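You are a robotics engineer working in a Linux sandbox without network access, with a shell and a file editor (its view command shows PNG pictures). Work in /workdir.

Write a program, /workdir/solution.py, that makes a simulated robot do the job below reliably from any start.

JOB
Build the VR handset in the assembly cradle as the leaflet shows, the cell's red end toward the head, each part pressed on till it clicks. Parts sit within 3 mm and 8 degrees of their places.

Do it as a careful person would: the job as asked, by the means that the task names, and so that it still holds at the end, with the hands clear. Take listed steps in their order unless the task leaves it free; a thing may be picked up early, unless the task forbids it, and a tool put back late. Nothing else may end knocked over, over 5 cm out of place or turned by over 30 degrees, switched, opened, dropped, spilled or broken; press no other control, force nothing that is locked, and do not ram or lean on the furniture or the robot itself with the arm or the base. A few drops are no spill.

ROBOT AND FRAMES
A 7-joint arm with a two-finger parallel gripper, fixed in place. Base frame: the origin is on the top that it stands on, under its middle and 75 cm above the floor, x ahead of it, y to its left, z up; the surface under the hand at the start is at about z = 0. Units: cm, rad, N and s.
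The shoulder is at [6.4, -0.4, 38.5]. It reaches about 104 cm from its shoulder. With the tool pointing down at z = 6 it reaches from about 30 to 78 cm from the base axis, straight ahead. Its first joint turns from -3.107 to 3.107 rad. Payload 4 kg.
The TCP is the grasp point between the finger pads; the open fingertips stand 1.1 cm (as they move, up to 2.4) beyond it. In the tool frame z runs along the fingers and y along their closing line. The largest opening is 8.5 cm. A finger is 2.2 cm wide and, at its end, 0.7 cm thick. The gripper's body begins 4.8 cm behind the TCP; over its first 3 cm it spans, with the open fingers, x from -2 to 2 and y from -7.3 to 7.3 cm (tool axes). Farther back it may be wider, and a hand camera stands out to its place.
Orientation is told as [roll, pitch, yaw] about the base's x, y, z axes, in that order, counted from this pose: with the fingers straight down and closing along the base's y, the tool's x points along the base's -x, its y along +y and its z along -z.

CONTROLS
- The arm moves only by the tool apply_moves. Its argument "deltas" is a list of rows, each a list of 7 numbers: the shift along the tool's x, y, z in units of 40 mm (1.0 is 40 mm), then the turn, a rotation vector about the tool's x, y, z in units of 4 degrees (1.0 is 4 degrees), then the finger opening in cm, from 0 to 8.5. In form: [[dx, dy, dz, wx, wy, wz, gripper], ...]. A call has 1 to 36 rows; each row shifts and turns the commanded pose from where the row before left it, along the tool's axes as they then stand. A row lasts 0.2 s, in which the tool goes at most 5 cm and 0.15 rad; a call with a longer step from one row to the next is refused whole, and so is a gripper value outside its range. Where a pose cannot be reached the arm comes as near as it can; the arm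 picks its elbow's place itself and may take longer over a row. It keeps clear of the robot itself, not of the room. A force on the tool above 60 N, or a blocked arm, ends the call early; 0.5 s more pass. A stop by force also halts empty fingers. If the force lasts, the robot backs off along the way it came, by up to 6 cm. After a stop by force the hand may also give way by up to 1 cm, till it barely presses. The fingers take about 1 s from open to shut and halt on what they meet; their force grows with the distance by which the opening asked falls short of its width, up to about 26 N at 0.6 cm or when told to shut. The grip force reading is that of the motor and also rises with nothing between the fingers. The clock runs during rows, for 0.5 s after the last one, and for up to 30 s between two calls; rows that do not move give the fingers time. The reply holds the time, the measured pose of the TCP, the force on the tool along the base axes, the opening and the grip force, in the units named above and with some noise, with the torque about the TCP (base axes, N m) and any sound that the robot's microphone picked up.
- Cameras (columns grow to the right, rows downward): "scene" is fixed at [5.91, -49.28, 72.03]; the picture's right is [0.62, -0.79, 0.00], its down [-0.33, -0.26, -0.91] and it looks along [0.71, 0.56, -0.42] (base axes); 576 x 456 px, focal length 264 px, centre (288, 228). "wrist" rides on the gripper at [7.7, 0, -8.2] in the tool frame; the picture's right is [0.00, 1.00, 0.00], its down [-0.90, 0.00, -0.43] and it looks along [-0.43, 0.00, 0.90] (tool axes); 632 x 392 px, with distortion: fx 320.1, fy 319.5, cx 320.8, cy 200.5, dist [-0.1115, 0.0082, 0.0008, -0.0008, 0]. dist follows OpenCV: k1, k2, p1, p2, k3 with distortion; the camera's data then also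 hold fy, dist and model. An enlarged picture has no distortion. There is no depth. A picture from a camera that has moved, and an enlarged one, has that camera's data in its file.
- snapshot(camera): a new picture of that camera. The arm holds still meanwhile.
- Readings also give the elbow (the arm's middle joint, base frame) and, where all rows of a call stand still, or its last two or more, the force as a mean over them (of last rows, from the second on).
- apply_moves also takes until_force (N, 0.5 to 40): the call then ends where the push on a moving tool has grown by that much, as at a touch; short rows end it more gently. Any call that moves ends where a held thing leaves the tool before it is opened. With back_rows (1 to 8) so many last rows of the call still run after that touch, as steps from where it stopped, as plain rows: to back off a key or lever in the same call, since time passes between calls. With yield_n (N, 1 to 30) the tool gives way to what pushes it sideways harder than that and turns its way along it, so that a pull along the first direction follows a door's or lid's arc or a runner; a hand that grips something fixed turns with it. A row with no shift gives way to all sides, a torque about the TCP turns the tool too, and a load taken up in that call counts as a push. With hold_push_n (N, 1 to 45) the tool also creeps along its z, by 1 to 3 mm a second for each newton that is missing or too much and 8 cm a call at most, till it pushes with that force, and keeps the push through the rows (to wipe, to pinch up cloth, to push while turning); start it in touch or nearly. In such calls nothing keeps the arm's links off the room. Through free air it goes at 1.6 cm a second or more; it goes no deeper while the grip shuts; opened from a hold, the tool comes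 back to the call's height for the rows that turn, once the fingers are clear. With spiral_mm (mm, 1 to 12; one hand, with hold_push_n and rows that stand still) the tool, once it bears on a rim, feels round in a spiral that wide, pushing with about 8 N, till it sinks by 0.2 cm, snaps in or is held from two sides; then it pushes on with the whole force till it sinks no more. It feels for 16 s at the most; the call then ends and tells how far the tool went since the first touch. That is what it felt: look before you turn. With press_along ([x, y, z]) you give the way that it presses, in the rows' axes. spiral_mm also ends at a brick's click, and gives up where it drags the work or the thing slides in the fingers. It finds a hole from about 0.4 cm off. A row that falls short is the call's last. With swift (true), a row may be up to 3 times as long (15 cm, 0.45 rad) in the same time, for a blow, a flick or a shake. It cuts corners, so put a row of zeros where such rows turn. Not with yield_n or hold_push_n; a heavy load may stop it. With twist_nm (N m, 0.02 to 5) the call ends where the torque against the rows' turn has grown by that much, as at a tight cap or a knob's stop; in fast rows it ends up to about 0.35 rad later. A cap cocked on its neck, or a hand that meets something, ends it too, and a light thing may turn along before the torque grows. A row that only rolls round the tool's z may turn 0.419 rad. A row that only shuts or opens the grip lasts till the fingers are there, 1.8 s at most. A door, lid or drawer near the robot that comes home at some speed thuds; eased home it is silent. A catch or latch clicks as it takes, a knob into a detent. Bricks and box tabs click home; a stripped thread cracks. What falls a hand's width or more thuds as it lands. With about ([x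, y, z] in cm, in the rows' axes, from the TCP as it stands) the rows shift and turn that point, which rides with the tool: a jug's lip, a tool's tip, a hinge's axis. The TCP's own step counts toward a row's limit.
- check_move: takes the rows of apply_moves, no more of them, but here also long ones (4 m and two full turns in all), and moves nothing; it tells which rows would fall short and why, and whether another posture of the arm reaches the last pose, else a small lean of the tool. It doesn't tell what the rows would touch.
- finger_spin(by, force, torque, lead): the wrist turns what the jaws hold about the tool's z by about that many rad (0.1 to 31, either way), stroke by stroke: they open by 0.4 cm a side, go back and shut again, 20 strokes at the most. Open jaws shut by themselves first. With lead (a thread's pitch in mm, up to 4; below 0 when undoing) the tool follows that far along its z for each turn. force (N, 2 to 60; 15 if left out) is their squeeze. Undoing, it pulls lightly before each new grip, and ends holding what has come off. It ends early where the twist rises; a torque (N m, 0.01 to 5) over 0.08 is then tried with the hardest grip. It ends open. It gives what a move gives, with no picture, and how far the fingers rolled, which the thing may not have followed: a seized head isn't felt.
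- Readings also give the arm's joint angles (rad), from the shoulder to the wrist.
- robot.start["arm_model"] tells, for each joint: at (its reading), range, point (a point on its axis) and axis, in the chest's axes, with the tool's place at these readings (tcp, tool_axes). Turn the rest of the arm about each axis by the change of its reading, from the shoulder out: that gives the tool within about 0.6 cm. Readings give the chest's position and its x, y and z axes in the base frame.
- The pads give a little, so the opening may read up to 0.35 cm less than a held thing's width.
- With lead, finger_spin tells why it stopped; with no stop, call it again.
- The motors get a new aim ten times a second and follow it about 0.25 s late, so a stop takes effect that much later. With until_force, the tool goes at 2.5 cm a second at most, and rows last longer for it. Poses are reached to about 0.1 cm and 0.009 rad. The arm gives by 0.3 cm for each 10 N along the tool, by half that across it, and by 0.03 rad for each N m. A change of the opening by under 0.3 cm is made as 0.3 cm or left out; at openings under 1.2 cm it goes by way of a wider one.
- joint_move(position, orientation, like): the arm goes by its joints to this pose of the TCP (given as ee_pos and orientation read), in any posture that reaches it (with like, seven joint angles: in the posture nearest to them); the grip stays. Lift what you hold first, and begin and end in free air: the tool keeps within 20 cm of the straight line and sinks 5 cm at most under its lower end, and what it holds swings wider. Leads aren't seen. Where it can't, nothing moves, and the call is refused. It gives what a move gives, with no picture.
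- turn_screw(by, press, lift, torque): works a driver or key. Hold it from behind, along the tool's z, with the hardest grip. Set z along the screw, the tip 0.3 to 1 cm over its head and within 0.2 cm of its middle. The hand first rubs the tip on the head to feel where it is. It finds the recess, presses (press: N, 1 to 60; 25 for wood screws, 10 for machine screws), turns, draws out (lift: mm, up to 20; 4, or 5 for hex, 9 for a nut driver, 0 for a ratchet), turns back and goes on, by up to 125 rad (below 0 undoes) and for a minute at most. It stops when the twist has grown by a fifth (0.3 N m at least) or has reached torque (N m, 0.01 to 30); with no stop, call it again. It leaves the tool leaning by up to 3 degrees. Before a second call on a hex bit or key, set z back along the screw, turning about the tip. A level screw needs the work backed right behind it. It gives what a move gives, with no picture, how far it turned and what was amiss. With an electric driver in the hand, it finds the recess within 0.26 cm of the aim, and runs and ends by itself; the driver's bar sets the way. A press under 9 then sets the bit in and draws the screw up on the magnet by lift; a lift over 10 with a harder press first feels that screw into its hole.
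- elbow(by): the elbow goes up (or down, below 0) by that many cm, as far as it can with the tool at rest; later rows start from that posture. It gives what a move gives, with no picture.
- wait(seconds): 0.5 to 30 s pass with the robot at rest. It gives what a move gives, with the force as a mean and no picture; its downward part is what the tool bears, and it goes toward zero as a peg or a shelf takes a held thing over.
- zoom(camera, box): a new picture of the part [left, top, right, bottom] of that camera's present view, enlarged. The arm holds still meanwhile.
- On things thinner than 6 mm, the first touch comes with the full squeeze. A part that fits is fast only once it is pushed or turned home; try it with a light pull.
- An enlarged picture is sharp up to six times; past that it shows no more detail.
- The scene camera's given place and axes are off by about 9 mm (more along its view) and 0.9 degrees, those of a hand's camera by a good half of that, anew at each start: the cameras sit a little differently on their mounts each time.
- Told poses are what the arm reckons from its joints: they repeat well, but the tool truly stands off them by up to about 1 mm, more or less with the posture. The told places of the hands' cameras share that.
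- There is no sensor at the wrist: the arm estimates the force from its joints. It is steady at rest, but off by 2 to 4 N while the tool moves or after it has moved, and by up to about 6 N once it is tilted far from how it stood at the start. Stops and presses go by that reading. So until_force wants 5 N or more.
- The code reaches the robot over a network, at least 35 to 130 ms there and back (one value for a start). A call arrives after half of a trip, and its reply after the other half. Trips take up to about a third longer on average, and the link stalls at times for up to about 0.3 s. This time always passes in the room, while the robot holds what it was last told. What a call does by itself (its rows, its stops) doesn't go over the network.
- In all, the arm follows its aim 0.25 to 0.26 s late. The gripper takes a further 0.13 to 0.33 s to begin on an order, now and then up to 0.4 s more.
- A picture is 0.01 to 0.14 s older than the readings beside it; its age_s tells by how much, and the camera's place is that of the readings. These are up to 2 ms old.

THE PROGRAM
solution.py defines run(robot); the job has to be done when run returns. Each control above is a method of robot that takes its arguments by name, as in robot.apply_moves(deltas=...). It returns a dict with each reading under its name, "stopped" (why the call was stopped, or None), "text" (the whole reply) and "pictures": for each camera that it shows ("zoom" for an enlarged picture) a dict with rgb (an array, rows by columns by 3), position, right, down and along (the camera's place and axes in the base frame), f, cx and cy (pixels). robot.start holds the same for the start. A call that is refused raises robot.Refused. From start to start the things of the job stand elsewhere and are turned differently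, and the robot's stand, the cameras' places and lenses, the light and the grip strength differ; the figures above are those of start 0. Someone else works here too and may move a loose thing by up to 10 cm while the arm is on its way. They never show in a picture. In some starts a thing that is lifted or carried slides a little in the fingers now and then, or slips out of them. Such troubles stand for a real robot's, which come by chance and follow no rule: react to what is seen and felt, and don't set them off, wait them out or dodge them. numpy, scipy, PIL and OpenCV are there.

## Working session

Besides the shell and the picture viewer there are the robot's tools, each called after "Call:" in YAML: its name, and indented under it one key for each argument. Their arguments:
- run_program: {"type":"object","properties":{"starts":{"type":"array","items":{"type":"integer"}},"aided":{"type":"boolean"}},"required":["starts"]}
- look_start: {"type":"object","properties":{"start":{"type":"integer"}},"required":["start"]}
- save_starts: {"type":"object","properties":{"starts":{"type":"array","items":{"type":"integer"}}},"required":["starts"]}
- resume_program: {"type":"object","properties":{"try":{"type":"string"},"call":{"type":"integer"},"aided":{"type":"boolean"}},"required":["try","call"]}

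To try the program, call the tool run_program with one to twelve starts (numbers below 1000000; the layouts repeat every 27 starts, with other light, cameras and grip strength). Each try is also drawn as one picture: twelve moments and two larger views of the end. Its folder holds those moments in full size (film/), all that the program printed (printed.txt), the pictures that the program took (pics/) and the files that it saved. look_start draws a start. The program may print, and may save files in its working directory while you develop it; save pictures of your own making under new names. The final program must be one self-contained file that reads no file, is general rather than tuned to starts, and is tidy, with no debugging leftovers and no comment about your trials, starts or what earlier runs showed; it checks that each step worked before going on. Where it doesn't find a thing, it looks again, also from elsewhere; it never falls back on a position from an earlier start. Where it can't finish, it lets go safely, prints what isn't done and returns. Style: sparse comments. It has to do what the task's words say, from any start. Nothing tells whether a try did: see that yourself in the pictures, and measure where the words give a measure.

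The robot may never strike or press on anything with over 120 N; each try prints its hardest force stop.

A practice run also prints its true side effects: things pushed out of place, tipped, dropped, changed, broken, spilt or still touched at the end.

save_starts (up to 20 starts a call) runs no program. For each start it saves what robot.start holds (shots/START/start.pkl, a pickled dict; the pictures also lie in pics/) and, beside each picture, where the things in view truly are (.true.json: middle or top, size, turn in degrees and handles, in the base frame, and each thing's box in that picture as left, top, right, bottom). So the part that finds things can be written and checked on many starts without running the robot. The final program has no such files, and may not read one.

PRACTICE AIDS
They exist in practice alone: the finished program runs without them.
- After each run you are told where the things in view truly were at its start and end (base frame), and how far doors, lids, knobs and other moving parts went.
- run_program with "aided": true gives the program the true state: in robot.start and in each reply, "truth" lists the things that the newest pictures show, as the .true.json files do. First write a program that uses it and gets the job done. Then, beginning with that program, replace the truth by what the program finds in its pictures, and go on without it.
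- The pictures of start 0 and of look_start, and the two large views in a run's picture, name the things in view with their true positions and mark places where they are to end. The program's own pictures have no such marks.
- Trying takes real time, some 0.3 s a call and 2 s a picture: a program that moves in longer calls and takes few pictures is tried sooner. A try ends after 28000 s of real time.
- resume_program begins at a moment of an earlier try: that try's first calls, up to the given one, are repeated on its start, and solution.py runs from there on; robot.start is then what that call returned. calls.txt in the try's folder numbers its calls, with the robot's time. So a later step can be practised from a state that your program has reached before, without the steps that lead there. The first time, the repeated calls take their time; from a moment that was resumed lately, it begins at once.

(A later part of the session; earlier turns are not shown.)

```bash
cd /workdir && cat src/h_job.py
```

```text
# ---------------------------------------------------------------- the job

CERTAIN = 0.74


class Builder:
    def __init__(self, robot):
        self.arm = Arm(robot)
        self.camera = Camera(self.arm)
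        self.desk = Desk()
        self.planner = Planner(self.arm, self.desk)
        self.load = None
        self.shakes = 0

    def build(self):
        self.survey()
        moves = collections.Counter()
        while part := next((part for part in self.desk.parts if not part.fitted), None):
            moves[part] += 1
            if moves[part] > 20:
                raise Defeat(f"the {part.name} would not go in")
            if self.arm.bumps > 2:
                raise Defeat("the hand keeps meeting something unseen")
            try:
                self.untangle()
                self.advance(part)
            except Setback as setback:
                print(f"{part.name}: {setback}")
                self.let_go()

    def advance(self, part):
        """Makes one move toward having the part fitted, which may be to clear another out of its way."""
        if not part.sure:
            self.find(part)
        seat = self.desk.seat_under(part, part.pose)
        if seat is not None and part.presses < 2:
            self.arm.clicked = part.sure = False
            return self.finish(part, seat)
        chosen = (self.planner.burdens(part) or [part])[0]
        for _ in range(3):
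            if not chosen.sure and not self.inspect(chosen, chosen.middle):
                return
            move = self.planner.move(chosen, fit=chosen is part)
            if not move:
                break
            if move.purpose == "shake" and self.shakes == 3:
                raise Defeat(" and ".join(f"the {thing.name}" for thing in move.cargo) + " are stuck together")
            if not move.blockers:
                self.pick(move)
                return {"fit": self.fit, "park": self.park, "shake": self.shake}[move.purpose](move)
            chosen = min(move.blockers, key=self.desk.parts.index)
        chosen.sure = False
        self.desk.venture()
        raise Setback(f"no way to take the {chosen.name}")

    def travel(self, goal, opening=0.0):
        """Goes there by a free way, with the load or else setting the fingers to the opening."""
        cargo = {thing: self.load.grasp.held @ T for thing, T in self.load.cargo.items()} if self.load else {}
        route = self.planner.route(goal, max(opening, self.arm.width), cargo)
        try:
            if not route:
                self.desk.venture()
                raise Setback("no free way")
            self.arm.grip = min(opening, OPEN)
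            self.arm.go(*route)
        except Setback:
            self.planner.failed.append(goal)
            raise
        self.arm.raise_elbow()

    def untangle(self):
        """Rights a wrist that has come out back to front, at a place where the hand has room to swing."""
        arm = self.arm
        if abs(arm.joints[4]) > 1.9 or arm.joints[5] < -0.5:
            _, start, _, spin, *_ = arm.polar(arm.aim)
            for bearing in sorted(np.arange(-1.2, 1.3, 0.2), key=lambda bearing: abs(bearing - start)):
                station = arm.cartesian((36, bearing, 22, spin, 0, -0.12))
                if all(min(self.desk.room(hand_model(OPEN), T).values()) > 1.5 for T in nudged(station, 9)):
                    self.travel(station, arm.grip)
                    return arm.take_posture([bearing, 0.35, 0, 2.2, 0, 0.5, spin])

    # ------------------------------------------------------------ looking

    def find_cradle(self):
        model = self.desk.cradle.model
        for spin, bearing in itertools.product((0, 1.5, -1.5), (0.26, -0.6, 1.1)):
            self.arm.go(self.arm.cartesian((46, bearing, 44, spin, 0, -0.25 * (not spin))))
            ahead = flat(*self.arm.axis, 0, bearing) @ flat(42)
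            view = self.camera.shoot()
            self.camera.desk = np.full(3, np.percentile(view.rgb, 65))
            for _, T in Ground(view, ahead, (26, 40)).search(model, [np.eye(4)], [2 * pi], 1):
                view = self.camera.shoot(apply(T, 1.3 * model.corners))
                for score, T in Ground(view, T, (14, 8)).search(model, [np.eye(4)], [2 * pi], 1):
                    rating, T = settle(view, model, T)
                    if score > 0.2 and rating > 0.3:
                        self.camera.desk = desk_colour(view, T)
                        return flat(*T[:2, 3], 0, heading(T)), view
        raise Defeat("the cradle is nowhere to be seen")

    def survey(self):
        """Looks over the desk from above all that stands on it, then at the cradle from nearby."""
        arm, camera, desk = self.arm, self.camera, self.desk
        arm.go(raised(arm.aim, 45 - arm.tool[2, 3]))
        cradle, first = self.find_cradle()
        patches, wide, of_cradle = [], [], [first]
        for x, y in ((-27, 8), (-27, -14), (0, -14), (25, -14), (25, 8), (0, 8)):
            station = cradle @ down(x, y - 10, 42, pi / 2)
            station[0, 3] = max(station[0, 3], arm.axis[0] + 12)
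            reach, bearing, z, spin, *_ = arm.polar(station)
            arm.go(arm.cartesian((np.clip(reach, 32, 58), bearing, z, np.clip(spin, -2.3, 2.3), 0, 0)))
            patches.append((camera.shoot(apply(cradle, rect(x - 19, x + 19, y - 14, y + 14, 0))), cradle @ flat(x, y)))
            if y > 0:
                wide.append(camera.shoot())
        desk.cradle.pose = cradle
        for x, y, z, yaw in ((0, -3, 16, 0.5 * pi), (3, -2, 15, 0.85 * pi), (-3, -3, 10, 0.25 * pi)):
            station = arm.polar(cradle @ down(x, y, z, yaw))
            station[3] = np.clip(station[3], -2.3, 2.3)
            arm.go(arm.cartesian(station))
            of_cradle.append(camera.shoot(apply(cradle, 1.1 * desk.cradle.model.corners)))
        desk.cradle.pose = camera.calibrate([*of_cradle, *wide, patches[-1][0]], desk.cradle.model, cradle)
        desk.map_fixtures(wide)
        desk.map_parts([Ground(view, frame, (21, 16), desk.screens()) for view, frame in patches])
        for part in desk.parts:
            if part.pose is not None and not part.sure:
                try:
                    self.inspect(part, part.middle)
                except Setback:
                    self.let_go()

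    def look(self, point, radius, earlier=()):
        """A picture of the desk round a point."""
        opening = max(self.arm.grip, 3)
        for tool in itertools.islice(self.planner.vantages(point, radius, [view.eye for view in earlier]), 5):
            try:
                self.travel(tool, opening)
                return self.camera.shoot(circle(radius, 0) + point)
            except Setback:
                if self.arm.stopped:
                    raise
        return None

    def inspect(self, part, point, least=0.0):
        """Looks closely whether the part lies there, and from a second side unless it plainly stands on the desk."""
        desk, model = self.desk, part.model
        view = self.look(point, model.radius + 2)
        part.pose, part.sure, part.leans = None, False, False
        if not view:
            return False
        rating, T = desk.recognise(view, part, point, part.stances)
        if rating < CERTAIN or not upright(T) or not desk.lies_free(part, T):
            levels = np.arange(0, desk.height_at(point, model.radius) + 0.8, 0.7)
            fits = [desk.recognise(view, part, point, [stance], z) for stance in part.stances for z in levels]
            fits.append(top(desk.seat_fits(view, part, desk.cradle.pose @ part.seat)))
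            fits = ranked(fit for fit in fits if fit[0] > 0.15)[:8]
            if not fits:
                return False
            second = self.look(apply(fits[0][1], model.centre), model.radius + 2, [view])
            rating, T = desk.triangulate([view, second] if second else [view], part, [T for _, T in fits])
            part.leans = True
        if rating > max(part.proof, least) and not desk.is_twin(part, T):
            part.pose, part.sure = part.tidy(T), True
        return part.sure

    def find(self, part):
        """Looks where the part was last, round there, and then all over the desk from two sides."""
        desk = self.desk
        last = desk.cradle.middle if part.pose is None else np.r_[part.middle[:2], 1]
        spots = apply(desk.cradle.pose, [(x, y, 1) for x in range(-30, 31, 20) for y in (-26, -10, 6)])
        spots = [last, *sorted(spots, key=lambda spot: norm(spot - last))]
        seen = [[] for _ in spots]
        for proof in (0.66, part.proof):
            hints, tried = [], []
            for k, (spot, earlier) in enumerate(zip(spots, seen)):
                if view := self.look(spot, 14, earlier):
                    earlier.append(view)
                    hints += desk.hints(view, spot, part)
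                least = {0: 0.16, len(spots) - 1: 0.11}.get(k, 0.24)
                for rating, point in ranked(hints):
                    if rating > least and all(norm((point - other)[:2]) > 1.3 for other in tried):
                        tried.append(point)
                        if self.inspect(part, point, proof):
                            return
        raise Defeat(f"the {part.name} is nowhere to be seen")

    # ------------------------------------------------------------ handling

    def aim_grasp(self, move):
        """Corrects the grasp by a last look at the part, unless something tall stands between."""
        part, others = move.part, self.desk.screens()
        view = self.camera.shoot(apply(part.pose, 1.3 * part.model.corners))
        if view.blocked(apply(part.pose, part.model.wires[::7]), others).mean() > 0.6:
            return
        spread = LYING
        if part.leans:
            spread, others = (0.3, 0.3, 0.02, 0.015, 0.015, 0.1), self.desk.screens(*self.desk.things([part]))
        rating, T = best_fit([view], part.model, nudged(part.pose, 0.25), part.stiffen(spread), others=others)
        if rating < part.proof - 0.08:
            part.sure = False
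            raise Setback(f"the {part.name} is not where it was")
        move.grasp.tool, part.pose = T @ inv(part.pose) @ move.grasp.tool, T
        if min(self.desk.room(hand_model(round(move.opening, 1)), move.grasp.tool, [part]).values()) < -0.1:
            raise Setback(f"too little room beside the {part.name}")

    def pick(self, move):
        arm, part, grasp = self.arm, move.part, move.grasp
        self.travel(backed(grasp.tool), move.opening)
        self.aim_grasp(move)
        part.sure = False
        self.planner.failed.append(grasp.tool)
        arm.go(backed(grasp.tool))
        if arm.feel(grasp.tool, 7, 0.4) > 0.25:
            arm.withdraw()
            raise Setback(f"the fingers met something on the way to the {part.name}")
        miss = twist(inv(arm.tool) @ grasp.tool)
        arm.set_grip(0)
        if not -0.45 < arm.width - grasp.width < 0.25:
            arm.set_grip(move.opening)
            arm.withdraw()
            raise Setback(f"the fingers did not close on the {part.name} as they should")
        self.planner.failed.pop()
        grasp.held = flat(miss[0], 0, miss[2]) @ grasp.held
        self.load, part.presses = move, 0
        arm.go(backed(grasp.tool), step=1.2)

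    def in_hand(self, view):
        """Works out anew how the load sits between the fingers. Tells whether that was plain to see."""
        arm, part, grasp = self.arm, self.load.part, self.load.grasp
        if arm.width < 0.3:
            raise Setback(f"the {part.name} slipped out")
        rating, held = max((held_fit(view, model, grasp.held, arm.width) for model in part.squeezed(grasp.held, arm.width)),
                           key=lambda fit: fit[0])
        if rating > 0.45:
            grasp.held = held
        return rating > 0.45

    def lower(self, target):
        """Sets the load down at this pose and draws the fingers away."""
        arm, part = self.arm, self.load.part
        tool = target @ inv(self.load.grasp.held)
        tool = raised(tool, max(0.12 - lowest(hand_model(round(arm.width, 1)), tool), -0.1))
        arm.go(raised(tool, 2), step=1.5)
        arm.feel(tool)
        part.pose, self.load = arm.tool @ self.load.grasp.held, None
        arm.set_grip(arm.width + 1.2)
        arm.withdraw()

    def park(self, move):
        part = move.part
        self.travel(raised(move.target @ inv(move.grasp.held), HOVER))
        self.in_hand(self.camera.shoot(apply(self.arm.tool @ move.grasp.held, 1.4 * part.model.corners)))
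        if tilt(move.target @ inv(move.grasp.held) @ FLIP) > 1.15:
            raise Setback(f"the {part.name} turned in the fingers")
        self.lower(move.target)
        view = self.camera.shoot(circle(part.model.radius + 1.5, 0) + part.middle)
        rating, T = best_fit([view], part.model, nudged(move.target, 0.3), part.stiffen(LYING))
        if rating > CERTAIN:
            part.pose, part.sure, part.leans = part.tidy(T), True, False

    def shake(self, move):
        """Tips and jiggles a caught part low over the desk, so that its host slides off, and sets it down elsewhere."""
        arm, (part, host), held = self.arm, move.cargo, move.grasp.held
        host.sure = False
        self.shakes += 1
        self.travel(move.target @ inv(held))
        host.pose = grounded(host.model, move.target @ move.cargo[host])
        for T in tipped(move.target, move.cargo) * 2:
            tool = T @ inv(held)
            arm.go(tool)
            arm.send([tool @ flat(yaw=yaw) for yaw in (0.07, -0.07) * 4 + (0,) * 15])
            arm.go(move.target @ inv(held))
        self.let_go()
        self.find(host)

    def check_shell(self, view, others=()):
        """Makes sure that the shell still lies in the cradle. Returns by how much it seems to be off."""
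        shell = self.desk.shell
        nominal = self.desk.cradle.pose @ shell.seat
        spread = (0.1, 0.1, 0.005, 0.001, 0.001, 0.005)
        fits = [refine([view], shell.model, T, spread, (0.2, 0.12, 0.08, 0.06), others) for T in nudged(nominal, 0.12)]
        seen, support = max(fits, key=lambda fit: fit[1])
        if support < 0.45:
            shell.fitted = shell.sure = False
            raise Setback("the shell has shifted in the cradle")
        return seen @ inv(nominal)

    def align(self, move):
        """Sees the load and its seat in one picture. Returns the seat's pose."""
        arm, part = self.arm, move.part
        around = circle(max(part.model.radius, 3.2), 0) + move.target[:3, 3]
        view = self.camera.shoot(np.vstack([apply(arm.tool @ move.grasp.held, 1.2 * part.model.corners), around]))
        if not self.in_hand(view):
            raise Setback(f"the {part.name} sits askew in the fingers")
        if part is self.desk.shell:
            return move.target
        return self.check_shell(view, [(part.model, arm.tool @ move.grasp.held, 0.05)]) @ move.target

    def fit(self, move):
        arm, part, grasp = self.arm, move.part, move.grasp
        self.travel(raised(move.target @ inv(grasp.held), HOVER))
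        arm.clicked = False
        for _ in range(3):
            seat = self.align(move)
            tool = raised(seat, part.drop) @ inv(grasp.held)
            room = self.desk.room(hand_model(round(grasp.width + 0.7, 1)), tool, [part])
            if tilt(tool @ FLIP) > 0.36 or min(room.values()) < -0.2:
                raise Setback(f"the {part.name} slid too far in the fingers")
            arm.go(pose(part.swerve * seat[:3, 0]) @ raised(tool, HOVER - 0.4))
            if self.insert(part, tool):
                break
            arm.go(raised(arm.aim, 1.5), raised(tool, HOVER), step=1)
        else:
            raise Setback(f"the {part.name} does not enter its seat")
        part.pose, self.load = seat, None
        arm.set_grip(grasp.width + 0.7)
        arm.withdraw()
        self.finish(part, seat)

    def insert(self, part, tool):
        """Lowers the load into its seat and presses it, feeling round for the way in if need be."""
        arm = self.arm
        if part.drop:
            return arm.feel(tool) < 0.3
        arm.feel(raised(tool, 0.65), step=0.4)
        if arm.feel(raised(tool, -0.3)) < 0.3 + ENTRY:
            self.press(part.click, 8)
            if arm.clicked or not part.click:
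                return True
        if -0.2 < arm.tool[2, 3] - tool[2, 3] < 1.6:
            arm.spiral(8)
        if arm.tool[2, 3] > tool[2, 3] + ENTRY and not arm.clicked:
            return False
        self.press(part.click, 14)
        return True

    def press(self, click, extra):
        """Pushes on in small steps until the part clicks, gives way without a click or takes the extra force."""
        arm = self.arm
        start = arm.aim
        for depth in np.arange(0.6 * click / STIFFNESS, (click + extra) / STIFFNESS, 0.15) if click else ():
            if arm.clicked or arm.tool[2, 3] < start[2, 3] - 0.55 or not arm.send([raised(start, -depth)] * 2):
                break
        arm.send([raised(arm.aim, arm.tool[2, 3] - arm.aim[2, 3])] * 2)

    def press_from_above(self, part, seat):
        """Presses a part that lies in its seat home with the fingertips."""
        arm = self.arm
        part.presses += 1
        tool, opening = self.planner.pressing(part, seat)
        self.travel(raised(tool, 2.2), arm.grip)
        arm.set_grip(opening)
        if arm.feel(raised(tool, -0.3)) < 0.5 + ENTRY + part.drop:
            self.press(part.click, 14 + 5 * part.presses)
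        arm.withdraw()
        arm.set_grip(max(opening, 3))

    def lies_in(self, part, seat):
        """Whether a picture from where the hand is shows the part in its seat."""
        view = self.camera.shoot(apply(seat, 1.5 * part.model.corners))
        for rating, T in ranked(self.desk.seat_fits(view, part, seat)):
            if rating > 0.35 and self.desk.seat_under(part, T) is not None:
                part.pose = T
                return True
        return False

    def finish(self, part, seat):
        """Sees to it that a part that has been put into its seat is home."""
        if not self.arm.clicked:
            if not self.lies_in(part, seat):
                part.presses += 1
                raise Setback(f"the {part.name} is not in its seat")
            if part.click:
                self.press_from_above(part, seat)
                if not self.arm.clicked:
                    raise Setback(f"the {part.name} did not click")
        self.desk.join(part, seat)
        self.desk.caution = 1.0
        print(f"{part.name}: fitted")
        if part is self.desk.parts[-1] and (view := self.look(self.desk.cradle.middle, 9)):
            self.check_shell(view)

    def let_go(self):
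        """Frees the hand after a setback: what it still holds is set down where there is room."""
        arm = self.arm
        if self.load:
            part, grasp = self.load.part, self.load.grasp
            arm.set_grip(0)
            part.pose, part.sure = grounded(part.model, arm.tool @ grasp.held), False
            try:
                if arm.width > 0.3:
                    target = self.planner.parking(part, grasp, self.planner.free_spots(part))[1]
                    if target is not None:
                        self.travel(raised(target @ inv(grasp.held), HOVER))
                    self.lower(part.pose if target is None else target)
            except Setback:
                if self.load:
                    arm.feel(raised(arm.aim, -lowest(part.model, arm.tool @ grasp.held)))
                    part.pose = grounded(part.model, arm.tool @ grasp.held)
                    arm.set_grip(arm.width + 1)
            self.load = None
        if min(self.desk.room(hand_model(round(arm.width, 1)), arm.aim).values()) < 0.3:
            arm.send(arm.way(arm.aim, backed(arm.aim), 1.2))


def run(robot):
    builder = Builder(robot)
    try:
        builder.build()
        print("The handset is built.")
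    except (Defeat, Setback, robot.Refused) as reason:
        builder.let_go()
        left = ", ".join(part.name for part in builder.desk.parts if not part.fitted)
        print(f"Stopped, as {reason}. Not fitted: {left}.")
```

```bash
cd /workdir && cat src/g_plan.py src/c_view.py
```

```text
# ---------------------------------------------------------------- planning

HOVER = 3.0
SHAKING_HEIGHT = 6.0
ENTRY = 0.35
LEANS = (0, 0.1, -0.1, 0.2, -0.2, 0.35, -0.35, 0.5, -0.5, 0.62, -0.62, 0.78, -0.78, 0.95, -0.95)
VARIANTS = [(0, 0, 0), (0, 0, 0.2), (0.13, 0, 0), (-0.13, 0, 0), (0, 0.25, 0), (0, -0.25, 0), (0, 0.5, 0), (0, -0.5, 0)]
PARKING_COST = 6
BLOCKER_COST = 10
ROUGH_COST = 18
NO_WAY = math.inf, None, frozenset()


def grip_frames(part):
    """Each grip with the frame of its fingertips. A fallen part is also taken off centre, to be stood up."""
    for grip, half_turn in itertools.product(part.grips, (0, pi)):
        frame = part.pose @ flat(grip.x, grip.y, grip.z, grip.yaw + half_turn)
        if upright(part.pose):
            yield grip, frame
        elif abs(frame[2, 1]) < 0.25:
            middle = apply(part.pose, (grip.x, grip.y, part.model.centre[2]))
            frame = flat(*middle[:2], lowest(part.model, part.pose) + 0.16, math.atan2(-frame[0, 1], frame[1, 1]))
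            along = apply(inv(frame) @ part.pose, part.model.corners)[:, 0]
            for shift in sorted({0, max(along.min() + 1.58, 0), min(along.max() - 1.58, 0)}):
                yield replace(grip, cost=grip.cost + 0.3 * abs(shift)), frame @ flat(shift)
    for yaw in np.arange(12) * pi / 6:
        frame = flat(*part.middle[:2], lowest(part.model, part.pose) + 0.22, yaw)
        across = apply(inv(frame) @ part.pose, part.model.corners)[:, 1]
        if np.ptp(across) < OPEN - 1.5:
            yield Grip(0, 0, 0.22, 0, np.ptp(across), ROUGH_COST + np.ptp(across), firm=False, rough=True), frame


def tipped(T, cargo):
    """The pose of a caught part, tipped in a few ways that have its host hang downhill."""
    x, y, _ = sum(apply(place, thing.model.centre) for thing, place in cargo.items())
    bearings = math.atan2(y, x) + np.array([-0.8, 0, 0.8])
    return [T @ pose(turn=apply(flat(yaw=bearing), (0, 0.7, 0))) for bearing in bearings]


@dataclass
class Grasp:
    """A tool pose on a part, the part's pose in the hand once it is squeezed, and its width before and after."""
    tool: np.ndarray
    held: np.ndarray
    span: float
    width: float
    firm: bool
    rough: bool
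    cost: float


@dataclass
class Move:
    """A way to take a part, and what hangs on it, somewhere: to fit it, to park it or to shake it free."""
    part: Part
    cargo: dict
    grasp: Grasp
    opening: float
    purpose: str
    target: np.ndarray
    blockers: set
    cost: float


class Planner:
    def __init__(self, arm, desk):
        self.arm, self.desk = arm, desk
        self.failed = []

    def effort(self, tool):
        """The arm's strain, and more for a pose at which something has gone wrong before."""
        misses = [twist(inv(T) @ tool) for T in self.failed]
        return self.arm.strain(tool) + 4 * sum(norm(miss[:3]) < 1.5 and norm(miss[3:]) < 0.15 for miss in misses)

    def crowding(self, bodies, but=(), touch_desk=False):
        """The cost of the tight room round these bodies, and the loose parts that are in their way."""
        cost, blockers = 0.0, set()
        for model, T in bodies:
            for thing, room in self.desk.room(model, T, but).items():
                loose = thing in self.desk.parts and not thing.fitted
                if room < 0 and loose:
                    blockers.add(thing)
                elif room < 0 and (thing or not touch_desk):
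                    return math.inf, blockers
                elif thing:
                    weight = 1.5 if loose or thing.tall else 0.3
                    cost = max(cost, weight * ramp(room, 1.8 if thing.tall else 0.4, 0) ** 2)
        return cost + BLOCKER_COST * len(blockers), blockers

    def approach(self, part, tool, width, opening):
        """The cost of coming in to this pose and shutting or opening the fingers there."""
        hand, start = hand_model(round(opening, 1)), backed(tool)
        half_way = pose((start - tool)[:3, 3] / 2) @ tool
        return self.crowding([(hand, tool), (hand_model(round(width, 1)), tool), (hand, half_way), (hand, start)], [part])

    def grasps(self, part):
        """The grasps of the part that the arm can reach, cheapest first."""
        found, stands = [], upright(part.pose)
        for (grip, frame), lean, (roll, skew, lift) in itertools.product(grip_frames(part), LEANS, VARIANTS):
            if skew and (grip.rough or not part.period):
                continue
            edge = 1.1 * np.clip(lean / 0.9, -1, 1)
            height = lift + (1.1 - abs(edge)) * abs(math.sin(lean)) + abs(roll) * grip.width / 4
            if abs(lean) > 0.3 and stands and part.shape is not board_shape:
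                height += 0.22 - grip.z
            square_on = pose((0, 0, height), (0, lean, 0)) @ down(-edge, 0, fingertip(grip.width))
            tool = frame @ pose(turn=(roll, 0, skew)) @ square_on
            cost = grip.cost + 3 * abs(lean) + 2 * tilt(tool @ FLIP) ** 2 + 25 * abs(roll) + 8 * abs(skew) + 6 * lift
            cost += max(self.effort(tool), self.effort(backed(tool)))
            span = min(grip.width / math.cos(skew) + 2.2 * abs(math.tan(skew)), 2 * norm(part.model.half[:2]))
            firm = grip.firm and stands and abs(lean) < 0.3 and not roll and not skew
            found.append(Grasp(tool, inv(frame @ square_on) @ part.pose, span, grip.width, firm, grip.rough, cost))
        return sorted((grasp for grasp in found if grasp.cost < math.inf), key=lambda grasp: grasp.cost)

    def seating(self, part, grasp):
        """The cheapest way to seat a part that is held so: cost, the part's pose and what is in the way."""
        best = NO_WAY
        for target in part.alike(self.desk.cradle.pose @ part.seat):
            tool = raised(target, part.drop) @ inv(grasp.held)
            cost = self.effort(raised(tool, HOVER))
            if cost < best[0]:
                tight, blockers = self.approach(part, tool, grasp.width, grasp.width + 0.7)
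                if cost + tight < best[0]:
                    best = cost + tight, target, blockers
        return best

    def pressing(self, part, seat):
        """The tool pose and opening with which the fingertips rest on top of the seated part."""
        options = []
        for top, half_turn in itertools.product(part.tops, (0, pi)):
            tool = seat @ down(top.x, top.y, top.z + fingertip(top.width), top.yaw + half_turn)
            turn = abs(self.arm.polar(tool)[3] - self.arm.polar(self.arm.aim)[3])
            options.append((self.effort(tool) + turn + self.approach(part, tool, top.width, top.width)[0], tool, top.width))
        cost, tool, opening = min(options, key=lambda option: option[0])
        if cost >= BLOCKER_COST:
            raise Setback(f"no room to press on the {part.name}")
        return tool, opening

    def free_spots(self, part):
        """Places in front of the cradle to put a part down, roomiest and nearest first."""
        spots = apply(self.desk.cradle.pose, [(x, y, 1) for x in range(-24, 25, 2) for y in range(-24, -7, 2)])
        room = np.min([thing.model.distance(apply(inv(thing.pose), spots + (0, 0, z))) - 5 * thing.tall
                       for thing in self.desk.things([part]) for z in (0, 8)], axis=0) - part.model.radius
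        reach = norm(spots[:, :2] - self.arm.axis)
        cost = np.maximum(5 - room, 0) ** 2 + np.maximum(abs(reach - 47) - 10, 0) + 0.1 * norm(spots - part.middle)
        return [spots[k] for k in np.argsort(cost)[:9:4] if room[k] > 0.5]

    def parking(self, part, grasp, spots):
        """The cheapest way to put down a part that is held so: upright if that can be, or else on its side."""
        held, width, poses = grasp.held, grasp.width, [np.eye(4)]
        if grasp.rough:
            poses = [grasp.tool @ held]
        elif held[2, 2] > 0.1:
            pitch = math.atan2(held[0, 2], held[2, 2])
            poses = [FLIP @ pose(turn=(0, side - pitch, 0)) @ held for side in (pi / 2, -pi / 2)]
        options = []
        for (rank, spot), T, yaw in itertools.product(enumerate(spots), poses, np.arange(8) * pi / 4):
            T = flat(yaw=heading(self.desk.cradle.pose) + yaw) @ T
            target = grounded(part.model, pose(spot - apply(T, part.model.centre)) @ T)
            tool = target @ inv(held)
            drop = max(0.15, 0.12 - lowest(hand_model(round(width, 1)), tool))
            tool = raised(tool, drop)
            if tilt(tool @ FLIP) < 1.1 and drop < (1 if tilt(target) > 0.5 else 0.16):
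                options.append((self.effort(tool) + 0.5 * rank + 0.3 * abs(wrap(yaw)), target, tool))
        for cost, target, tool in sorted(options, key=lambda option: option[0])[:10]:
            cost += self.approach(part, tool, width, width + 1.2)[0] + tilt(tool @ FLIP) ** 2
            if cost < BLOCKER_COST:
                return cost + PARKING_COST * (1 + (tilt(target) > 0.5)), target, set()
        return NO_WAY

    def shaking(self, cargo, grasp, spots):
        """The cheapest place over which a caught part can be tipped."""
        best, hand = NO_WAY, hand_model(round(grasp.width, 1))
        for (rank, spot), yaw in itertools.product(enumerate(spots), np.arange(8) * pi / 4):
            target = flat(*spot[:2], SHAKING_HEIGHT, yaw)
            tools = [T @ inv(grasp.held) for T in (target, *tipped(target, cargo))]
            cost = rank + max(self.effort(tool) for tool in tools)
            if cost < best[0]:
                tight, blockers = self.crowding([(hand, tool) for tool in tools], cargo)
                best = min(best, (cost + tight, target, blockers), key=lambda way: way[0])
        return best

    def move(self, part, fit=True):
        """The cheapest move of the part: to its seat if that is asked and one grasp does it, else out of the way."""
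        best, spots, host = None, self.free_spots(part), self.desk.host(part)
        cargo = {thing: inv(part.pose) @ thing.pose for thing in (part, host) if thing}
        for grasp in self.grasps(part):
            may_fit, limit = fit and grasp.firm, best.cost if best else math.inf
            if grasp.cost + (0 if may_fit or host else PARKING_COST) >= limit:
                continue
            ways = [(*self.approach(part, grasp.tool, grasp.width, grasp.span + slack), slack) for slack in (1.5, 0.7)]
            tight, blockers, slack = min(ways, key=lambda way: way[0] - way[2])
            cost = grasp.cost + tight + 1.5 - slack
            if cost >= limit:
                continue
            if host:
                purpose, end = "shake", self.shaking(cargo, grasp, spots)
            else:
                purpose, end = "fit", self.seating(part, grasp) if may_fit else NO_WAY
                if end[0] > PARKING_COST and not end[2] and cost + PARKING_COST < limit:
                    aside = self.parking(part, grasp, spots)
                    if aside[0] < end[0]:
                        purpose, end = "park", aside
            if cost + end[0] < limit:
                best = Move(part, cargo, grasp, grasp.span + slack, purpose, end[1], blockers | end[2], cost + end[0])
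        return best

    def burdens(self, part):
        """The loose parts that lie on this one, or where the handset is to be."""
        shell = self.desk.shell
        seats = [raised(self.desk.cradle.pose @ shell.seat, z) for z in (0, 1.5, 3)]
        return [other for other in self.desk.loose(part)
                if min(gap(shell.model, T, other.model, other.pose) for T in seats) < 0.4
                or min(gap(part.model, raised(part.pose, z), other.model, other.pose) for z in (0.6, 1.2)) < -0.04
                and other.middle[2] > other.model.centre[2] + 0.3]

    def is_clear(self, poses, bodies, ends, but):
        """Whether the bodies have room at these poses: more, and most of all below, away from the way's ends."""
        for tool in poses:
            spare = min(0.12 * norm(ends - tool[:3, 3]).min(), 1.0)
            sag = min(0.8 * norm(ends[:, :2] - tool[:2, 3]).min(), 1.2) * self.desk.caution
            if self.arm.strain(tool) == math.inf and spare > 0.5:
                return False
            for (model, offset), T in itertools.product(bodies, (raised(tool, -sag), tool)):
                if min(self.desk.room(model, T @ offset, but).values()) < spare - 0.15:
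                    return False
        return True

    def route(self, goal, opening, cargo):
        """Waypoints on a low, free way to the goal, or None. The cargo maps things to their poses in the hand."""
        start = self.arm.aim
        ends = np.array([start[:3, 3], goal[:3, 3]])
        bodies = [(hand_model(round(opening, 1)), np.eye(4))] + [(thing.model, T) for thing, T in cargo.items()]

        def clear(a, b):
            return self.is_clear(self.arm.way(a, b, 2)[:-1], bodies, ends, cargo)

        @functools.cache
        def exit_clear(end, k):
            return clear((start, goal)[end], shifts[k] @ (start, goal)[end])

        rise = abs(ends[1, 2] - ends[0, 2])
        shifts = [flat(z=z) for z in (0, 2, 4, 7, 12, 20, 30, 40, rise)]
        shifts += [pose(point) for r, z in ((5, 0), (6, 4), (14, 5), (14, 30)) for point in circle(r, z, n=8)]
        pairs = sorted(itertools.product(range(len(shifts)), repeat=2), key=lambda pair: (
            1.2 * sum(norm(shifts[k][:3, 3]) for k in pair)
            + norm(ends[0] - ends[1] + (shifts[pair[0]] - shifts[pair[1]])[:3, 3])))
        open_pairs = (pair for pair in pairs if exit_clear(0, pair[0]) and exit_clear(1, pair[1]))
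        for tries, (a, b) in enumerate(open_pairs):
            if (tries < 30 or a == b or tries % 7 == 0) and clear(shifts[a] @ start, shifts[b] @ goal):
                return [shifts[a] @ start] * bool(a) + [shifts[b] @ goal] * bool(b) + [goal]
        return None

    def vantages(self, point, radius, earlier=()):
        """Tool poses that show a patch of the desk, best first, from another side than the earlier eyes."""
        eye = np.array([7.7, 0, -8.2])
        ring = np.vstack([point, circle(min(radius, 3), 0, n=6) + point, circle(radius, 0, n=6) + point])
        spin = self.arm.polar(self.arm.aim)[3]
        options = []
        for yaw, lean, far in itertools.product(np.arange(12) * pi / 6, (0, 0.3, -0.3, 0.6, -0.6), (1, 1.5)):
            aim = eye + far * max(18, radius / 0.36) * np.array([-0.225, 0, 0.974])
            tool = flat(*point, yaw) @ pose(turn=(0, lean, 0)) @ FLIP @ pose(-aim)
            cost = self.effort(tool) + abs(lean) + far + 0.25 * abs(self.arm.polar(tool)[3] - spin)
            if cost < math.inf:
                at = apply(tool, eye)
                cost += 8 * sum(model.hides(apply(inv(T), at), apply(inv(T), ring)).mean()
                                for model, T, _ in self.desk.screens())
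                cost += 5 * sum(ramp(norm(unit(at - point) - unit(other - point)), 0.55, 0.2) for other in earlier)
                options.append((cost, tool))
        for _, tool in sorted(options, key=lambda option: option[0]):
            if min(self.desk.room(hand_model(OPEN), tool).values()) > 1:
                yield tool


# ---------------------------------------------------------------- pictures

def sample(image, uv):
    uv = np.float32(uv)
    return cv2.remap(image, uv[..., 0], uv[..., 1], cv2.INTER_LINEAR, borderMode=cv2.BORDER_REPLICATE)


class View:
    """An undistorted picture of the hand camera, with the tool's pose when it was taken."""

    def __init__(self, picture, tool, optics):
        self.rgb = np.float32(picture["rgb"])
        self.size = np.array(self.rgb.shape[1::-1])
        self.told_f = picture["f"]
        self.middle = np.array([picture["cx"], picture["cy"]]) - 0.5
        self.tool, self.optics = tool, optics
        self.smooth = cv2.GaussianBlur(self.rgb, (0, 0), 0.8)
        self.blockers = []

    @property
    def camera(self):
        return self.tool @ self.optics.mount

    @property
    def eye(self):
        return self.camera[:3, 3]

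    @property
    def f(self):
        return self.told_f * self.optics.zoom

    def pixels(self, in_camera):
        return in_camera[..., :2] / np.maximum(in_camera[..., 2:], 0.1) * self.f + self.middle

    def project(self, points):
        return self.pixels(apply(inv(self.camera), points))

    def onto(self, uv, z):
        """Where the sight lines through these pixels meet the height z."""
        xy = (np.asarray(uv, float) - self.middle) / self.f
        rays = xy @ self.camera[:3, :2].T + self.camera[:3, 2]
        return self.eye + rays * ((z - self.eye[2]) / np.minimum(rays[..., 2:], -1e-3))

    def inside(self, uv, margin=2):
        return ((uv > margin) & (uv < self.size - 1 - margin)).all(-1)

    def blocked(self, points, others=()):
        hidden = np.zeros(len(points), bool)
        for model, T, grow in [*self.blockers, *others]:
            eye, ends = apply(inv(T), self.eye), apply(inv(T), points)
            near = norm(np.cross(unit(ends - eye), model.centre - eye)) < model.radius + 1
            hidden[near] |= model.hides(eye, ends[near], grow)
        return hidden

    def expected(self, model, T, others=(), most=700):
        """The visible edge points of a model: in its own frame, in pixels, and their normals."""
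        to_camera = inv(self.camera) @ T
        ids = model.outline(inv(to_camera)[:3, 3])
        ids = ids[self.inside(self.pixels(apply(to_camera, model.points[ids])))]
        ids = ids[~self.blocked(apply(T, model.points[ids]), others)]
        if len(ids) > most:
            ids = ids[np.linspace(0, len(ids) - 1, most).astype(int)]
        points = model.points[ids]
        placed = apply(to_camera, points)
        uv = self.pixels(placed)
        along = self.pixels(apply(to_camera, points + 0.01 * model.tangents[ids])) - uv
        keep = norm(along) * placed[:, 2] / self.f > 0.0025
        return points[keep], uv[keep], unit(along[keep])[:, ::-1] * (1, -1)

    def edges_near(self, uv, normals, reach):
        """For each point, the offset along its normal to the likeliest edge, and that edge's strength."""
        half = int(reach) + 3
        offsets = np.arange(-half, half + 1.0)
        line = uv[:, None] + offsets[:, None] * normals[:, None]
        side = (normals[:, ::-1] * (1, -1))[:, None]
        profile = sum(sample(self.smooth, line + k * side) for k in (-2, 0, 2)) / 3
        slope = norm(profile[:, 2:] - profile[:, :-2])
        before, here, after = slope[:, :-2], slope[:, 1:-1], slope[:, 2:]
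        ratio = here / (4 + 0.06 * profile[:, 2:-2].mean(2))
        strength = ratio ** 2 / (1 + ratio ** 2) * ((here >= before) & (here > after))
        best = (strength * ratio ** 0.25 * np.exp(-(offsets[2:-2] / reach) ** 2)).argmax(1)
        at = np.arange(len(uv)), best
        bend = np.maximum(2 * here[at] - before[at] - after[at], 1e-6)
        return offsets[2:-2][best] + np.clip((after[at] - before[at]) / (2 * bend), -0.5, 0.5), strength[at]

    def match(self, model, T, reach, others=()):
        """Pairs the model's visible edge points with picture edges at most `reach` cm away."""
        points, uv, normals = self.expected(model, T, others)
        if len(points) < 8:
            return None
        pixels = max(1.5, reach * self.f / norm(T[:3, 3] - self.eye))
        offsets, strength = self.edges_near(uv, normals, pixels)
        return Match(self, points, uv + offsets[:, None] * normals, normals, strength, pixels)


class Match:
    def __init__(self, view, points, found, normals, strength, reach):
        self.view, self.points, self.found, self.normals, self.strength = view, points, found, normals, strength
        self.scale = max(0.7, reach / 2.5)

    def misses(self, to_camera, zoom=1.0):
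        uv = self.view.pixels(apply(to_camera, self.points) * (zoom, zoom, 1))
        return ((uv - self.found) * self.normals).sum(1) / self.scale


def robust_fit(misses, strength, x, spread):
    """Gauss-Newton steps on edge misses, with x drawn toward zero as its spread says."""
    for _ in range(3):
        r = misses(x)
        J = np.array([(misses(x + 1e-5 * e) - r) / 1e-5 for e in np.eye(len(x))]).T
        w = 0.4 * (strength / (1 + r * r)) ** 2
        prior = 1 / np.square(spread)
        x = x - np.linalg.solve(J.T @ (J * w[:, None]) + np.diag(prior), J.T @ (w * r) + prior * x)
    return x


def refine(views, model, start, spread, reaches=(0.3, 0.2, 0.12, 0.08, 0.06), others=(), axes=np.eye(4)):
    """Fits a model's pose to the pictures. Returns it with the share of its edges that were found."""
    pivot = axes.copy()
    pivot[:3, 3] = apply(start, model.centre)
    rest = inv(pivot) @ start

    def moved(x):
        return pivot @ pose(x[:3], x[3:]) @ rest

    def misses(x):
        T = moved(x)
        return np.concatenate([m.misses(inv(m.view.camera) @ T) for m in matches])

    x = np.zeros(6)
    for reach in reaches:
        matches = [m for m in (view.match(model, moved(x), reach, others) for view in views) if m]
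        if not matches:
            return start, 0.0
        strength = np.concatenate([m.strength for m in matches])
        x = robust_fit(misses, strength, x, spread)
    return moved(x), float(np.mean(np.minimum(1.5 * strength, 1) / (1 + misses(x) ** 4)))
```

```bash
cd /workdir && cat dev/t27.py dev/z_debug.py dev/build.sh dev/sub.py; cat src/e_search.py
```

```text
exec(open('/workdir/dev/t26.py').read().split("if __name__=='__main__'")[0])
import re
def job(r):
    try: vs,o,C = loadrun(r); views=calviews(vs)
    except Exception as e: return
    txt=open(rundir(r)+'/trace.txt').read()
    ys=[float(m.split()[1]) for m in re.findall(r'in_hand .* 0\.[6-9]\d slip \[(.*)\]',txt)]
    sh=[[float(x) for x in m.split()[:2]] for m in re.findall(r'shell #\d+ 0\.[6-9]\d \[(.*)\]',txt)]
    old=o.mount; cam=Camera.__new__(Camera); cam.told=cam.mount=o.told; cam.zoom=1.; cam.desk=o.desk
    for v in views: v.optics=cam
    m=DESK.cradle.model; start=settle(views[0],m,C)[1]; start=flat(*start[:2,3],0,heading(start))
    T=cam.calibrate(views,m,start)
    p=np.array([0,0,3.]); d=apply(cam.mount@inv(old),p)-p
    res=[(inv(T)@refine([v],m,T,(.3,.3,.001,.0001,.0001,.001),(.3,.2,.1,.06,.04))[0])[:2,3] for v in views]
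    return r, np.median(ys) if ys else 0, np.median(sh,axis=0) if sh else np.zeros(2), d, norm(np.array(res)), support(views,T)[:4]
if __name__=='__main__':
    import multiprocessing as mp; cv2.setNumThreads(1)
    rs=sys.argv[1:] or [os.path.basename(os.path.dirname(p)).replace('start','') for p in sorted(glob.glob('runs/*/dbg.pkl'))]
    with mp.Pool(2) as p: out=sorted((x for x in p.map(job,rs,1) if x),key=lambda x:-abs(x[1]+x[3][1])-norm(x[3]))
    for x in out[:9]: print(*x)
    print(np.std([x[1]+x[3][1] for x in out]), np.median([x[4] for x in out],axis=0))


# ---- development only
import pickle, sys, time as _time
np.set_printoptions(suppress=True, precision=2, linewidth=200)
_LOG = []; _B = []
def _wrap(cls, name, after):
    f = getattr(cls, name) if cls else globals()[name]
    def g(*a, **k):
        r = f(*a, **k); 
        try: after(r, sys._getframe(1 + (sys._getframe(1).f_code.co_name == "_dsend")).f_code.co_name, *a)
        except Exception as e: _p("DEBUG ERROR", name, repr(e))
        return r
    setattr(cls, name, g) if cls else globals().__setitem__(name, g)
def _p(*a): print(f"  {getattr(_B[0].arm, 't', 0):.0f}", *a, file=_F, flush=True)
def _T(T): return "None" if T is None else f"{T[:3,3]} y{math.degrees(heading(T)):.1f} t{math.degrees(tilt(T)):.1f}"
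def _name(m): return next((t.name for t in (_B[0].desk.cradle, _B[0].desk.rest, *_B[0].desk.fixtures, *_B[0].desk.parts) if t.model is m), "assembly")
def _read(r, c, arm, reply): arm.t = reply["time"]; arm.reply = reply
def _shoot(v, c, cam, *a):
    v.n = len(_LOG); v.fits = []
    _LOG.append(dict(tag=c, jpg=cv2.imencode(".jpg", np.uint8(v.rgb), [1, 96])[1], f=v.told_f, cx=v.middle[0] + .5, cy=v.middle[1] + .5, tool=v.tool, width=cam.arm.width, fits=v.fits, t=cam.arm.t))
def _fit(r, c, views, model, starts, *a, **k):
    if c in ("settle", "rocked", "triangulate", "map_fixtures") or c == "recognise" and (sys._getframe(3).f_code.co_name == "sightings" or r[0] < 0.15): return
    for v in views: v.fits.append((_name(model), *r))
    _p(c, f"#{views[-1].n}", _name(model), f"{r[0]:.2f}", _T(r[1]), *(["d", twist(inv(starts[0]) @ r[1]) * [1, 1, 1, 57, 57, 57]] if c in ("aim_grasp", "seat_fits", "park") else []))
def _held(r, c, view, model, held, width):
    name = _B[0].load.part.name; view.fits.append((name, r[0], view.tool @ r[1])); _LOG[view.n]["held"] = held
    P = flat(z=fingertip(width) - 0.4); _p("in_hand", f"#{view.n}", name, f"{r[0]:.2f}", "slip", twist(inv(P) @ r[1] @ inv(held) @ P) * [1, 1, 1, 57, 57, 57])
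_S = []
def _ref(r, c, views, *a, **k):
    if "check_shell" in (c, sys._getframe(3).f_code.co_name):
        _S.append(r)
        if len(_S) == 5:
            T, s = max(_S, key=lambda f: f[1]); _S.clear(); d = _B[0].desk
            _p("shell", f"#{views[0].n} {s:.2f}", twist(inv(d.cradle.pose @ d.shell.seat) @ T) * [1, 1, 1, 57, 57, 57])
_wrap(None, "held_fit", _held); _wrap(None, "refine", _ref)
_wrap(Arm, "spiral", lambda r, c, arm, *a: _p("SPIRAL", _F_(arm), repr(arm.reply["text"][:260])))
_wrap(Arm, "take_posture", lambda r, c, arm, *a: _p("POSTURE", c, arm.joints, _F_(arm)))
def _F_(arm): return f"z{arm.tool[2,3]:.2f} F{arm.reply['wrist_force']} w{arm.width} g{arm.reply['gripper_force']} {'CLICK' if arm.clicked else ''}"
_wrap(Arm, "read", _read); _wrap(Camera, "shoot", _shoot); _wrap(None, "best_fit", _fit)
_wrap(Arm, "feel", lambda r, c, arm, *a: _p(c, f"feel left {r:.2f}", _F_(arm)))
_wrap(Arm, "send", lambda r, c, arm, *a, **k: (c in ("press", "set_grip") or arm.reply.get("heard") or "out of reach" in arm.reply["text"] or arm.stopped and c != "feel") and _p(c, _F_(arm), arm.reply.get("heard") or "", arm.stopped or "", "OUTOFREACH" * ("out of reach" in arm.reply["text"])))
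_wrap(Builder, "travel", lambda r, c, b, *a: _p(c, "at", b.arm.polar(b.arm.tool), "j", b.arm.joints))
_wrap(Desk, "sightings", lambda r, c, d, g, t, s: _p("sight", t.name, [f"{x:.2f} {T[:2,3]}" for x, T in r[:3]]))
_wrap(Planner, "move", lambda m, c, *a, **k: _p("MOVE", m and f"{m.part.name} {m.purpose} cost {m.cost:.1f} open {m.opening:.1f} blockers {[b.name for b in m.blockers]} held {twist(FLIP @ m.grasp.held)}"))
_wrap(Camera, "calibrate", lambda r, c, cam, *a: _p("cal", _T(r), twist(inv(cam.told) @ cam.mount) * [1, 1, 1, 57, 57, 57], round(cam.zoom, 4)))
def _tri(r, c, d, views, part, starts):
    for v in views: v.fits.append((part.name, *r))
    _p("triangulate", f"#{views[-1].n}", part.name, f"{r[0]:.2f}", _T(r[1]))
_wrap(Desk, "triangulate", _tri)
_wrap(Desk, "map_fixtures", lambda r, c, d, v: _p("fixtures", [t.pose is not None and (inv(d.cradle.pose) @ t.pose)[:2, 3] for t in d.fixtures]))
_init = Builder.__init__
def _i(self, robot): _B.append(self); _init(self, robot)
Builder.__init__ = _i
_run = run; _print = print
def print(*a, **k):
    if "file" in k or not str(a[0]).endswith(": fitted"): _print(*a, **k) if "file" in k else _print(str(a[0])[:75])
    if "file" not in k: _p("***", *a)
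def run(robot):
    global _F
    _F = open("trace.txt", "w")
    try: _run(robot)
    finally:
        c = _B[0].camera
        pickle.dump((_LOG, c.told, c.mount, c.zoom, c.desk, _B[0].desk.cradle.pose), open("dbg.pkl", "wb")); _print("cpu", round(_time.process_time()))
#!/bin/bash
# build.sh [extra files...] : a-d sources + extras
cd /workdir; cat "$@" > solution.py; python3 -m py_compile solution.py
def sub(f,a,b):
    f='/workdir/'+f; s=open(f).read(); assert s.count(a)==1,(f,a,s.count(a)); open(f,'w').write(s.replace(a,b))
def between(f,a,b,new):
    f='/workdir/'+f; s=open(f).read(); assert s.count(a)==1,(f,a,s.count(a)); i=s.index(a); j=s.index(b,i) if b else len(s); open(f,'w').write(s[:i]+new+s[j:])


# ---------------------------------------------------------------- finding things

# Ranges of brightness, of red over green and of blue over green, as logarithms against the desk's.
COLOURS = {
    "pale": ((-0.4, 1), (-0.2, 0), (0.06, 0.2)),
    "shade": ((-0.7, 1), (-0.2, 0.01), (0, 0.2)),
    "black": ((-3, -0.85), (-0.45, 0.1), (-0.1, 0.3)),
    "hole": ((-3, -0.4), (-0.6, 0.05), (-0.05, 0.25)),
    "metal": ((-1, 1), (-0.25, 0), (0.01, 0.5)),
    "green": ((-1, -0.1), (-1, -0.2), (-0.4, 0.04)),
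    "teal": ((-1.3, 0), (-1.2, -0.25), (-0.01, 0.2)),
    "red": ((-1.5, -0.3), (0.35, 1.5), (-0.08, 0.15)),
    "orange": ((-1.2, 0.2), (0.25, 0.9), (-1.2, -0.25)),
    "stripe": ((-0.6, 0.3), (-0.8, -0.18), (0.04, 0.25)),
    "wood": ((-0.8, 0.2), (0.06, 0.3), (-0.5, -0.12)),
    "paper": ((-0.5, 1), (-0.2, 0), (0.03, 0.2)),
    "grey": ((-0.5, 0.6), (-0.2, 0.04), (-0.04, 0.2)),
    "blue": ((-2, 0), (-1.5, -0.15), (0.35, 1.5)),
}


def ramp(x, zero, one):
    return np.clip((x - zero) / (one - zero), 0, 1)


def ranked(fits):
    return sorted(fits, key=lambda fit: -fit[0])


def top(fits):
    return max(fits, key=lambda fit: fit[0], default=(0.0, None))


def likeness(colour, rgb, desk):
    """How well each row of pixels passes for the named colour."""
    r, g, b = np.moveaxis(np.log((rgb + 6) / (desk + 6)), -1, 0)
    share = 1
    for value, (low, high), soft in zip((g, r - g, b - g), COLOURS[colour], (0.3, 0.08, 0.05)):
        share = share * ramp(value, low - soft, low) * ramp(value, high + soft, high)
    return 0.15 + 0.85 * ramp(share.mean(-1), 0, 0.6)


def resemblance(view, model, T, others=()):
    """Rates how much of the model is in sight at this pose, and whether its colours are right."""
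    eye = apply(inv(T), view.eye)

    def in_sight(points):
        points = apply(T, points)
        uv = view.project(points[~view.blocked(points, others)])
        return uv[view.inside(uv)]

    outline = model.points[model.outline(eye)]
    score = ramp(len(in_sight(outline)) / min(len(outline), 350), 0.1, 0.45)
    for colour, skin in model.skin.items():
        uv = in_sight(skin[~model.hides(eye, skin)])
        if len(uv) > 3:
            score *= likeness(colour, sample(view.smooth, uv[None]), view.optics.desk)[0]
    return score


def best_fit(views, model, starts, spread, reaches=(0.3, 0.2, 0.12, 0.08, 0.06), others=(), axes=np.eye(4)):
    """Refines from each start. Returns the best rating, from 0 to 1, and its pose."""
    fits = []
    for start in starts:
        T, support = refine(views, model, start, spread, reaches, others, axes)
        fits.append((support * max(resemblance(view, model, T, others) for view in views), T))
    return top(fits)


def held_fit(view, model, held, width):
    """The rating and the pose in the hand of a gripped thing; by edges alone, as it is in the hand's shadow."""
    pinch = view.tool @ flat(z=fingertip(width) - 0.4)
    rest = inv(pinch) @ view.tool @ held

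    def attempt(x, z, pitch, sliding, turning):
        spread = (0.12, 0.05, 0.3 if sliding else 0.008, 0.005, 0.15 if turning else 0.008, 0.001 if model.plain else 0.02)
        T, support = refine([view], model, pinch @ pose((x, 0, z), (0, pitch, 0)) @ rest, spread, axes=view.tool)
        slip = twist(inv(pinch) @ T @ inv(rest))
        doubt = 0.03 * (sliding + turning) + norm(slip * (0.3, 0.3, 0.08 if slip[2] > 0 else 0.4, 0.4, 0.4, 0.4))
        return support - doubt, inv(view.tool) @ T

    fits = [attempt(x, 0, 0, False, False) for x in (0, -0.15, 0.15)]
    if max(rating for rating, _ in fits) < 0.88:
        for x, z in itertools.product((0, -0.3, 0.3), (0, 0.35, 0.7)):
            fits += [attempt(x, z, 0, True, False)] + [attempt(x, z, pitch, True, True) for pitch in (-0.2, 0, 0.2)]
    return top(fits)


def nudged(T, by):
    return [T] + [pose(shift) @ T for shift in circle(by, 0, n=4)]


class Ground:
    """A patch of a level plane redrawn from above, over which outlines are slid."""

    def __init__(self, view, frame, half, others=(), height=0.0):
        self.view, self.height, self.level = view, height, height + 1.2
        native = view.f / norm(frame[:3, 3] - view.eye)
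        self.scale = min(native, 14)
        self.extent = 2 * np.array(half, float)
        self.frame = flat(*frame[:2, 3], self.level, heading(frame)) @ flat(-half[0], -half[1])
        source = cv2.GaussianBlur(view.rgb, (0, 0), 0.6 * native / self.scale)
        self.rgb = sample(source, view.project(self.grid(self.scale)))
        coarse = self.grid(2)
        seen = view.inside(view.project(coarse)) & ~view.blocked(coarse.reshape(-1, 3), others).reshape(coarse.shape[:2])
        self.seen = cv2.resize(np.float32(seen), self.rgb.shape[1::-1]) > 0.8
        shades = np.log(self.rgb + 25)
        slope = (cv2.Sobel(shades, -1, 1, 0) + 1j * cv2.Sobel(shades, -1, 0, 1)) / 8
        power = (abs(slope) ** 2).mean(2)
        edges = (slope ** 2).mean(2) / (power + 0.014 ** 2) * (0.4 + 0.6 * power / (power + 0.05 ** 2)) * self.seen
        self.edges = np.float32(np.dstack([edges.real, edges.imag, abs(edges)]))

    def cells(self, scale):
        return np.ceil(self.extent * scale).astype(int)

    def grid(self, scale):
        x, y = np.meshgrid(*[(np.arange(n) + 0.5) / n * e for n, e in zip(self.cells(scale), self.extent)])
        return apply(self.frame, np.dstack([x, y, 0 * x]))

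    def search(self, model, stances, turns, most=4):
        """The likeliest poses of the model, among these stances turned about the vertical."""
        cells = self.cells(min(np.clip(15 / model.radius, 2.5, 9), self.scale))
        scale = cells / self.extent
        field = cv2.GaussianBlur(cv2.resize(self.edges, cells, interpolation=cv2.INTER_AREA), (0, 0), 0.8)
        field = (field[..., 0] + 1j * field[..., 1]) / (field[..., 2] + 0.35 * scale[0] / self.scale)
        shape = [fft.next_fast_len(int(n + model.radius * scale[0])) for n in field.shape]
        spectrum = fft.fft2(np.complex64(field), shape)
        eye = apply(inv(self.frame), self.view.eye)
        fine = np.array(self.rgb.shape[1::-1]) / self.extent

        def cast(points):
            return eye[:2] + (points - eye)[:, :2] * eye[2] / (eye[2] - points[:, 2:]) - self.extent / 2

        found = []
        for stance, turn in zip(stances, turns):
            for yaw in np.linspace(0, turn, int(turn * model.radius * scale[0] / 1.9) + 1, endpoint=False):
                T = flat(*self.extent / 2, -self.level, yaw) @ stance
                own_eye = apply(inv(T), eye)
                ids = model.outline(own_eye)
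                ids = ids[apply(T, model.points[ids])[:, 2] < 5]
                at = cast(apply(T, model.points[ids]))
                along = (cast(apply(T, model.points[ids] + 0.01 * model.tangents[ids])) - at) @ (100, 100j)
                stamp = np.zeros(shape, np.complex64)
                np.add.at(stamp, tuple((np.rint(at * scale).astype(int)[:, ::-1] % shape).T), -along ** 2)
                fit = fft.ifft2(spectrum * fft.fft2(stamp).conj()).real[:cells[1], :cells[0]]
                fit /= max((abs(along) ** 2).sum(), 40)
                rows, columns = np.nonzero((fit > 0.1) & (fit == cv2.dilate(fit, np.ones((5, 5)))))
                if not len(rows):
                    continue
                best = np.argsort(-fit[rows, columns])[:150]
                places, score = (np.c_[columns, rows][best] + 0.5) / scale, fit[rows, columns][best]
                for colour, skin in model.skin.items():
                    skin = apply(T, skin[~model.hides(own_eye, skin)])
                    skin = skin[skin[:, 2] < 9]
                    if len(skin) > 3:
                        rgb = sample(self.rgb, (places[:, None] + cast(skin)) * fine - 0.5)
                        score = score * likeness(colour, rgb, self.view.optics.desk)
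                found += [(score[k], flat(*places[k], -self.level, yaw) @ stance) for k in np.argsort(-score)[:most]]
        kept = []
        for score, T in ranked(found):
            if len(kept) < most and all(norm(apply(T, model.corners) - apply(K, model.corners)).max() > 1.5 for _, K in kept):
                kept.append((score, T))
        return [(score, self.frame @ T) for score, T in kept]


def settle(view, model, guess):
    """The pose of a thing whose turn is known, but whose place may be some centimetres off."""
    ground = Ground(view, guess, (model.radius + 3, model.radius + 3))
    starts = [guess] + [T for z in (-0.9, 0, 0.9) for _, T in ground.search(model, [flat(z=z)], [0], 1)]
    return best_fit([view], model, starts, (1, 1, 0.8, 0.012, 0.012, 0.05), (0.5, 0.35, 0.25, 0.15, 0.1, 0.08))


def desk_colour(view, cradle):
    ring = np.vstack([circle(r, 0, n=60) * (1, 0.55, 1) for r in (12, 13, 14, 15)])
    return np.median(sample(view.smooth, view.project(apply(cradle, ring))[None])[0], axis=0)
```

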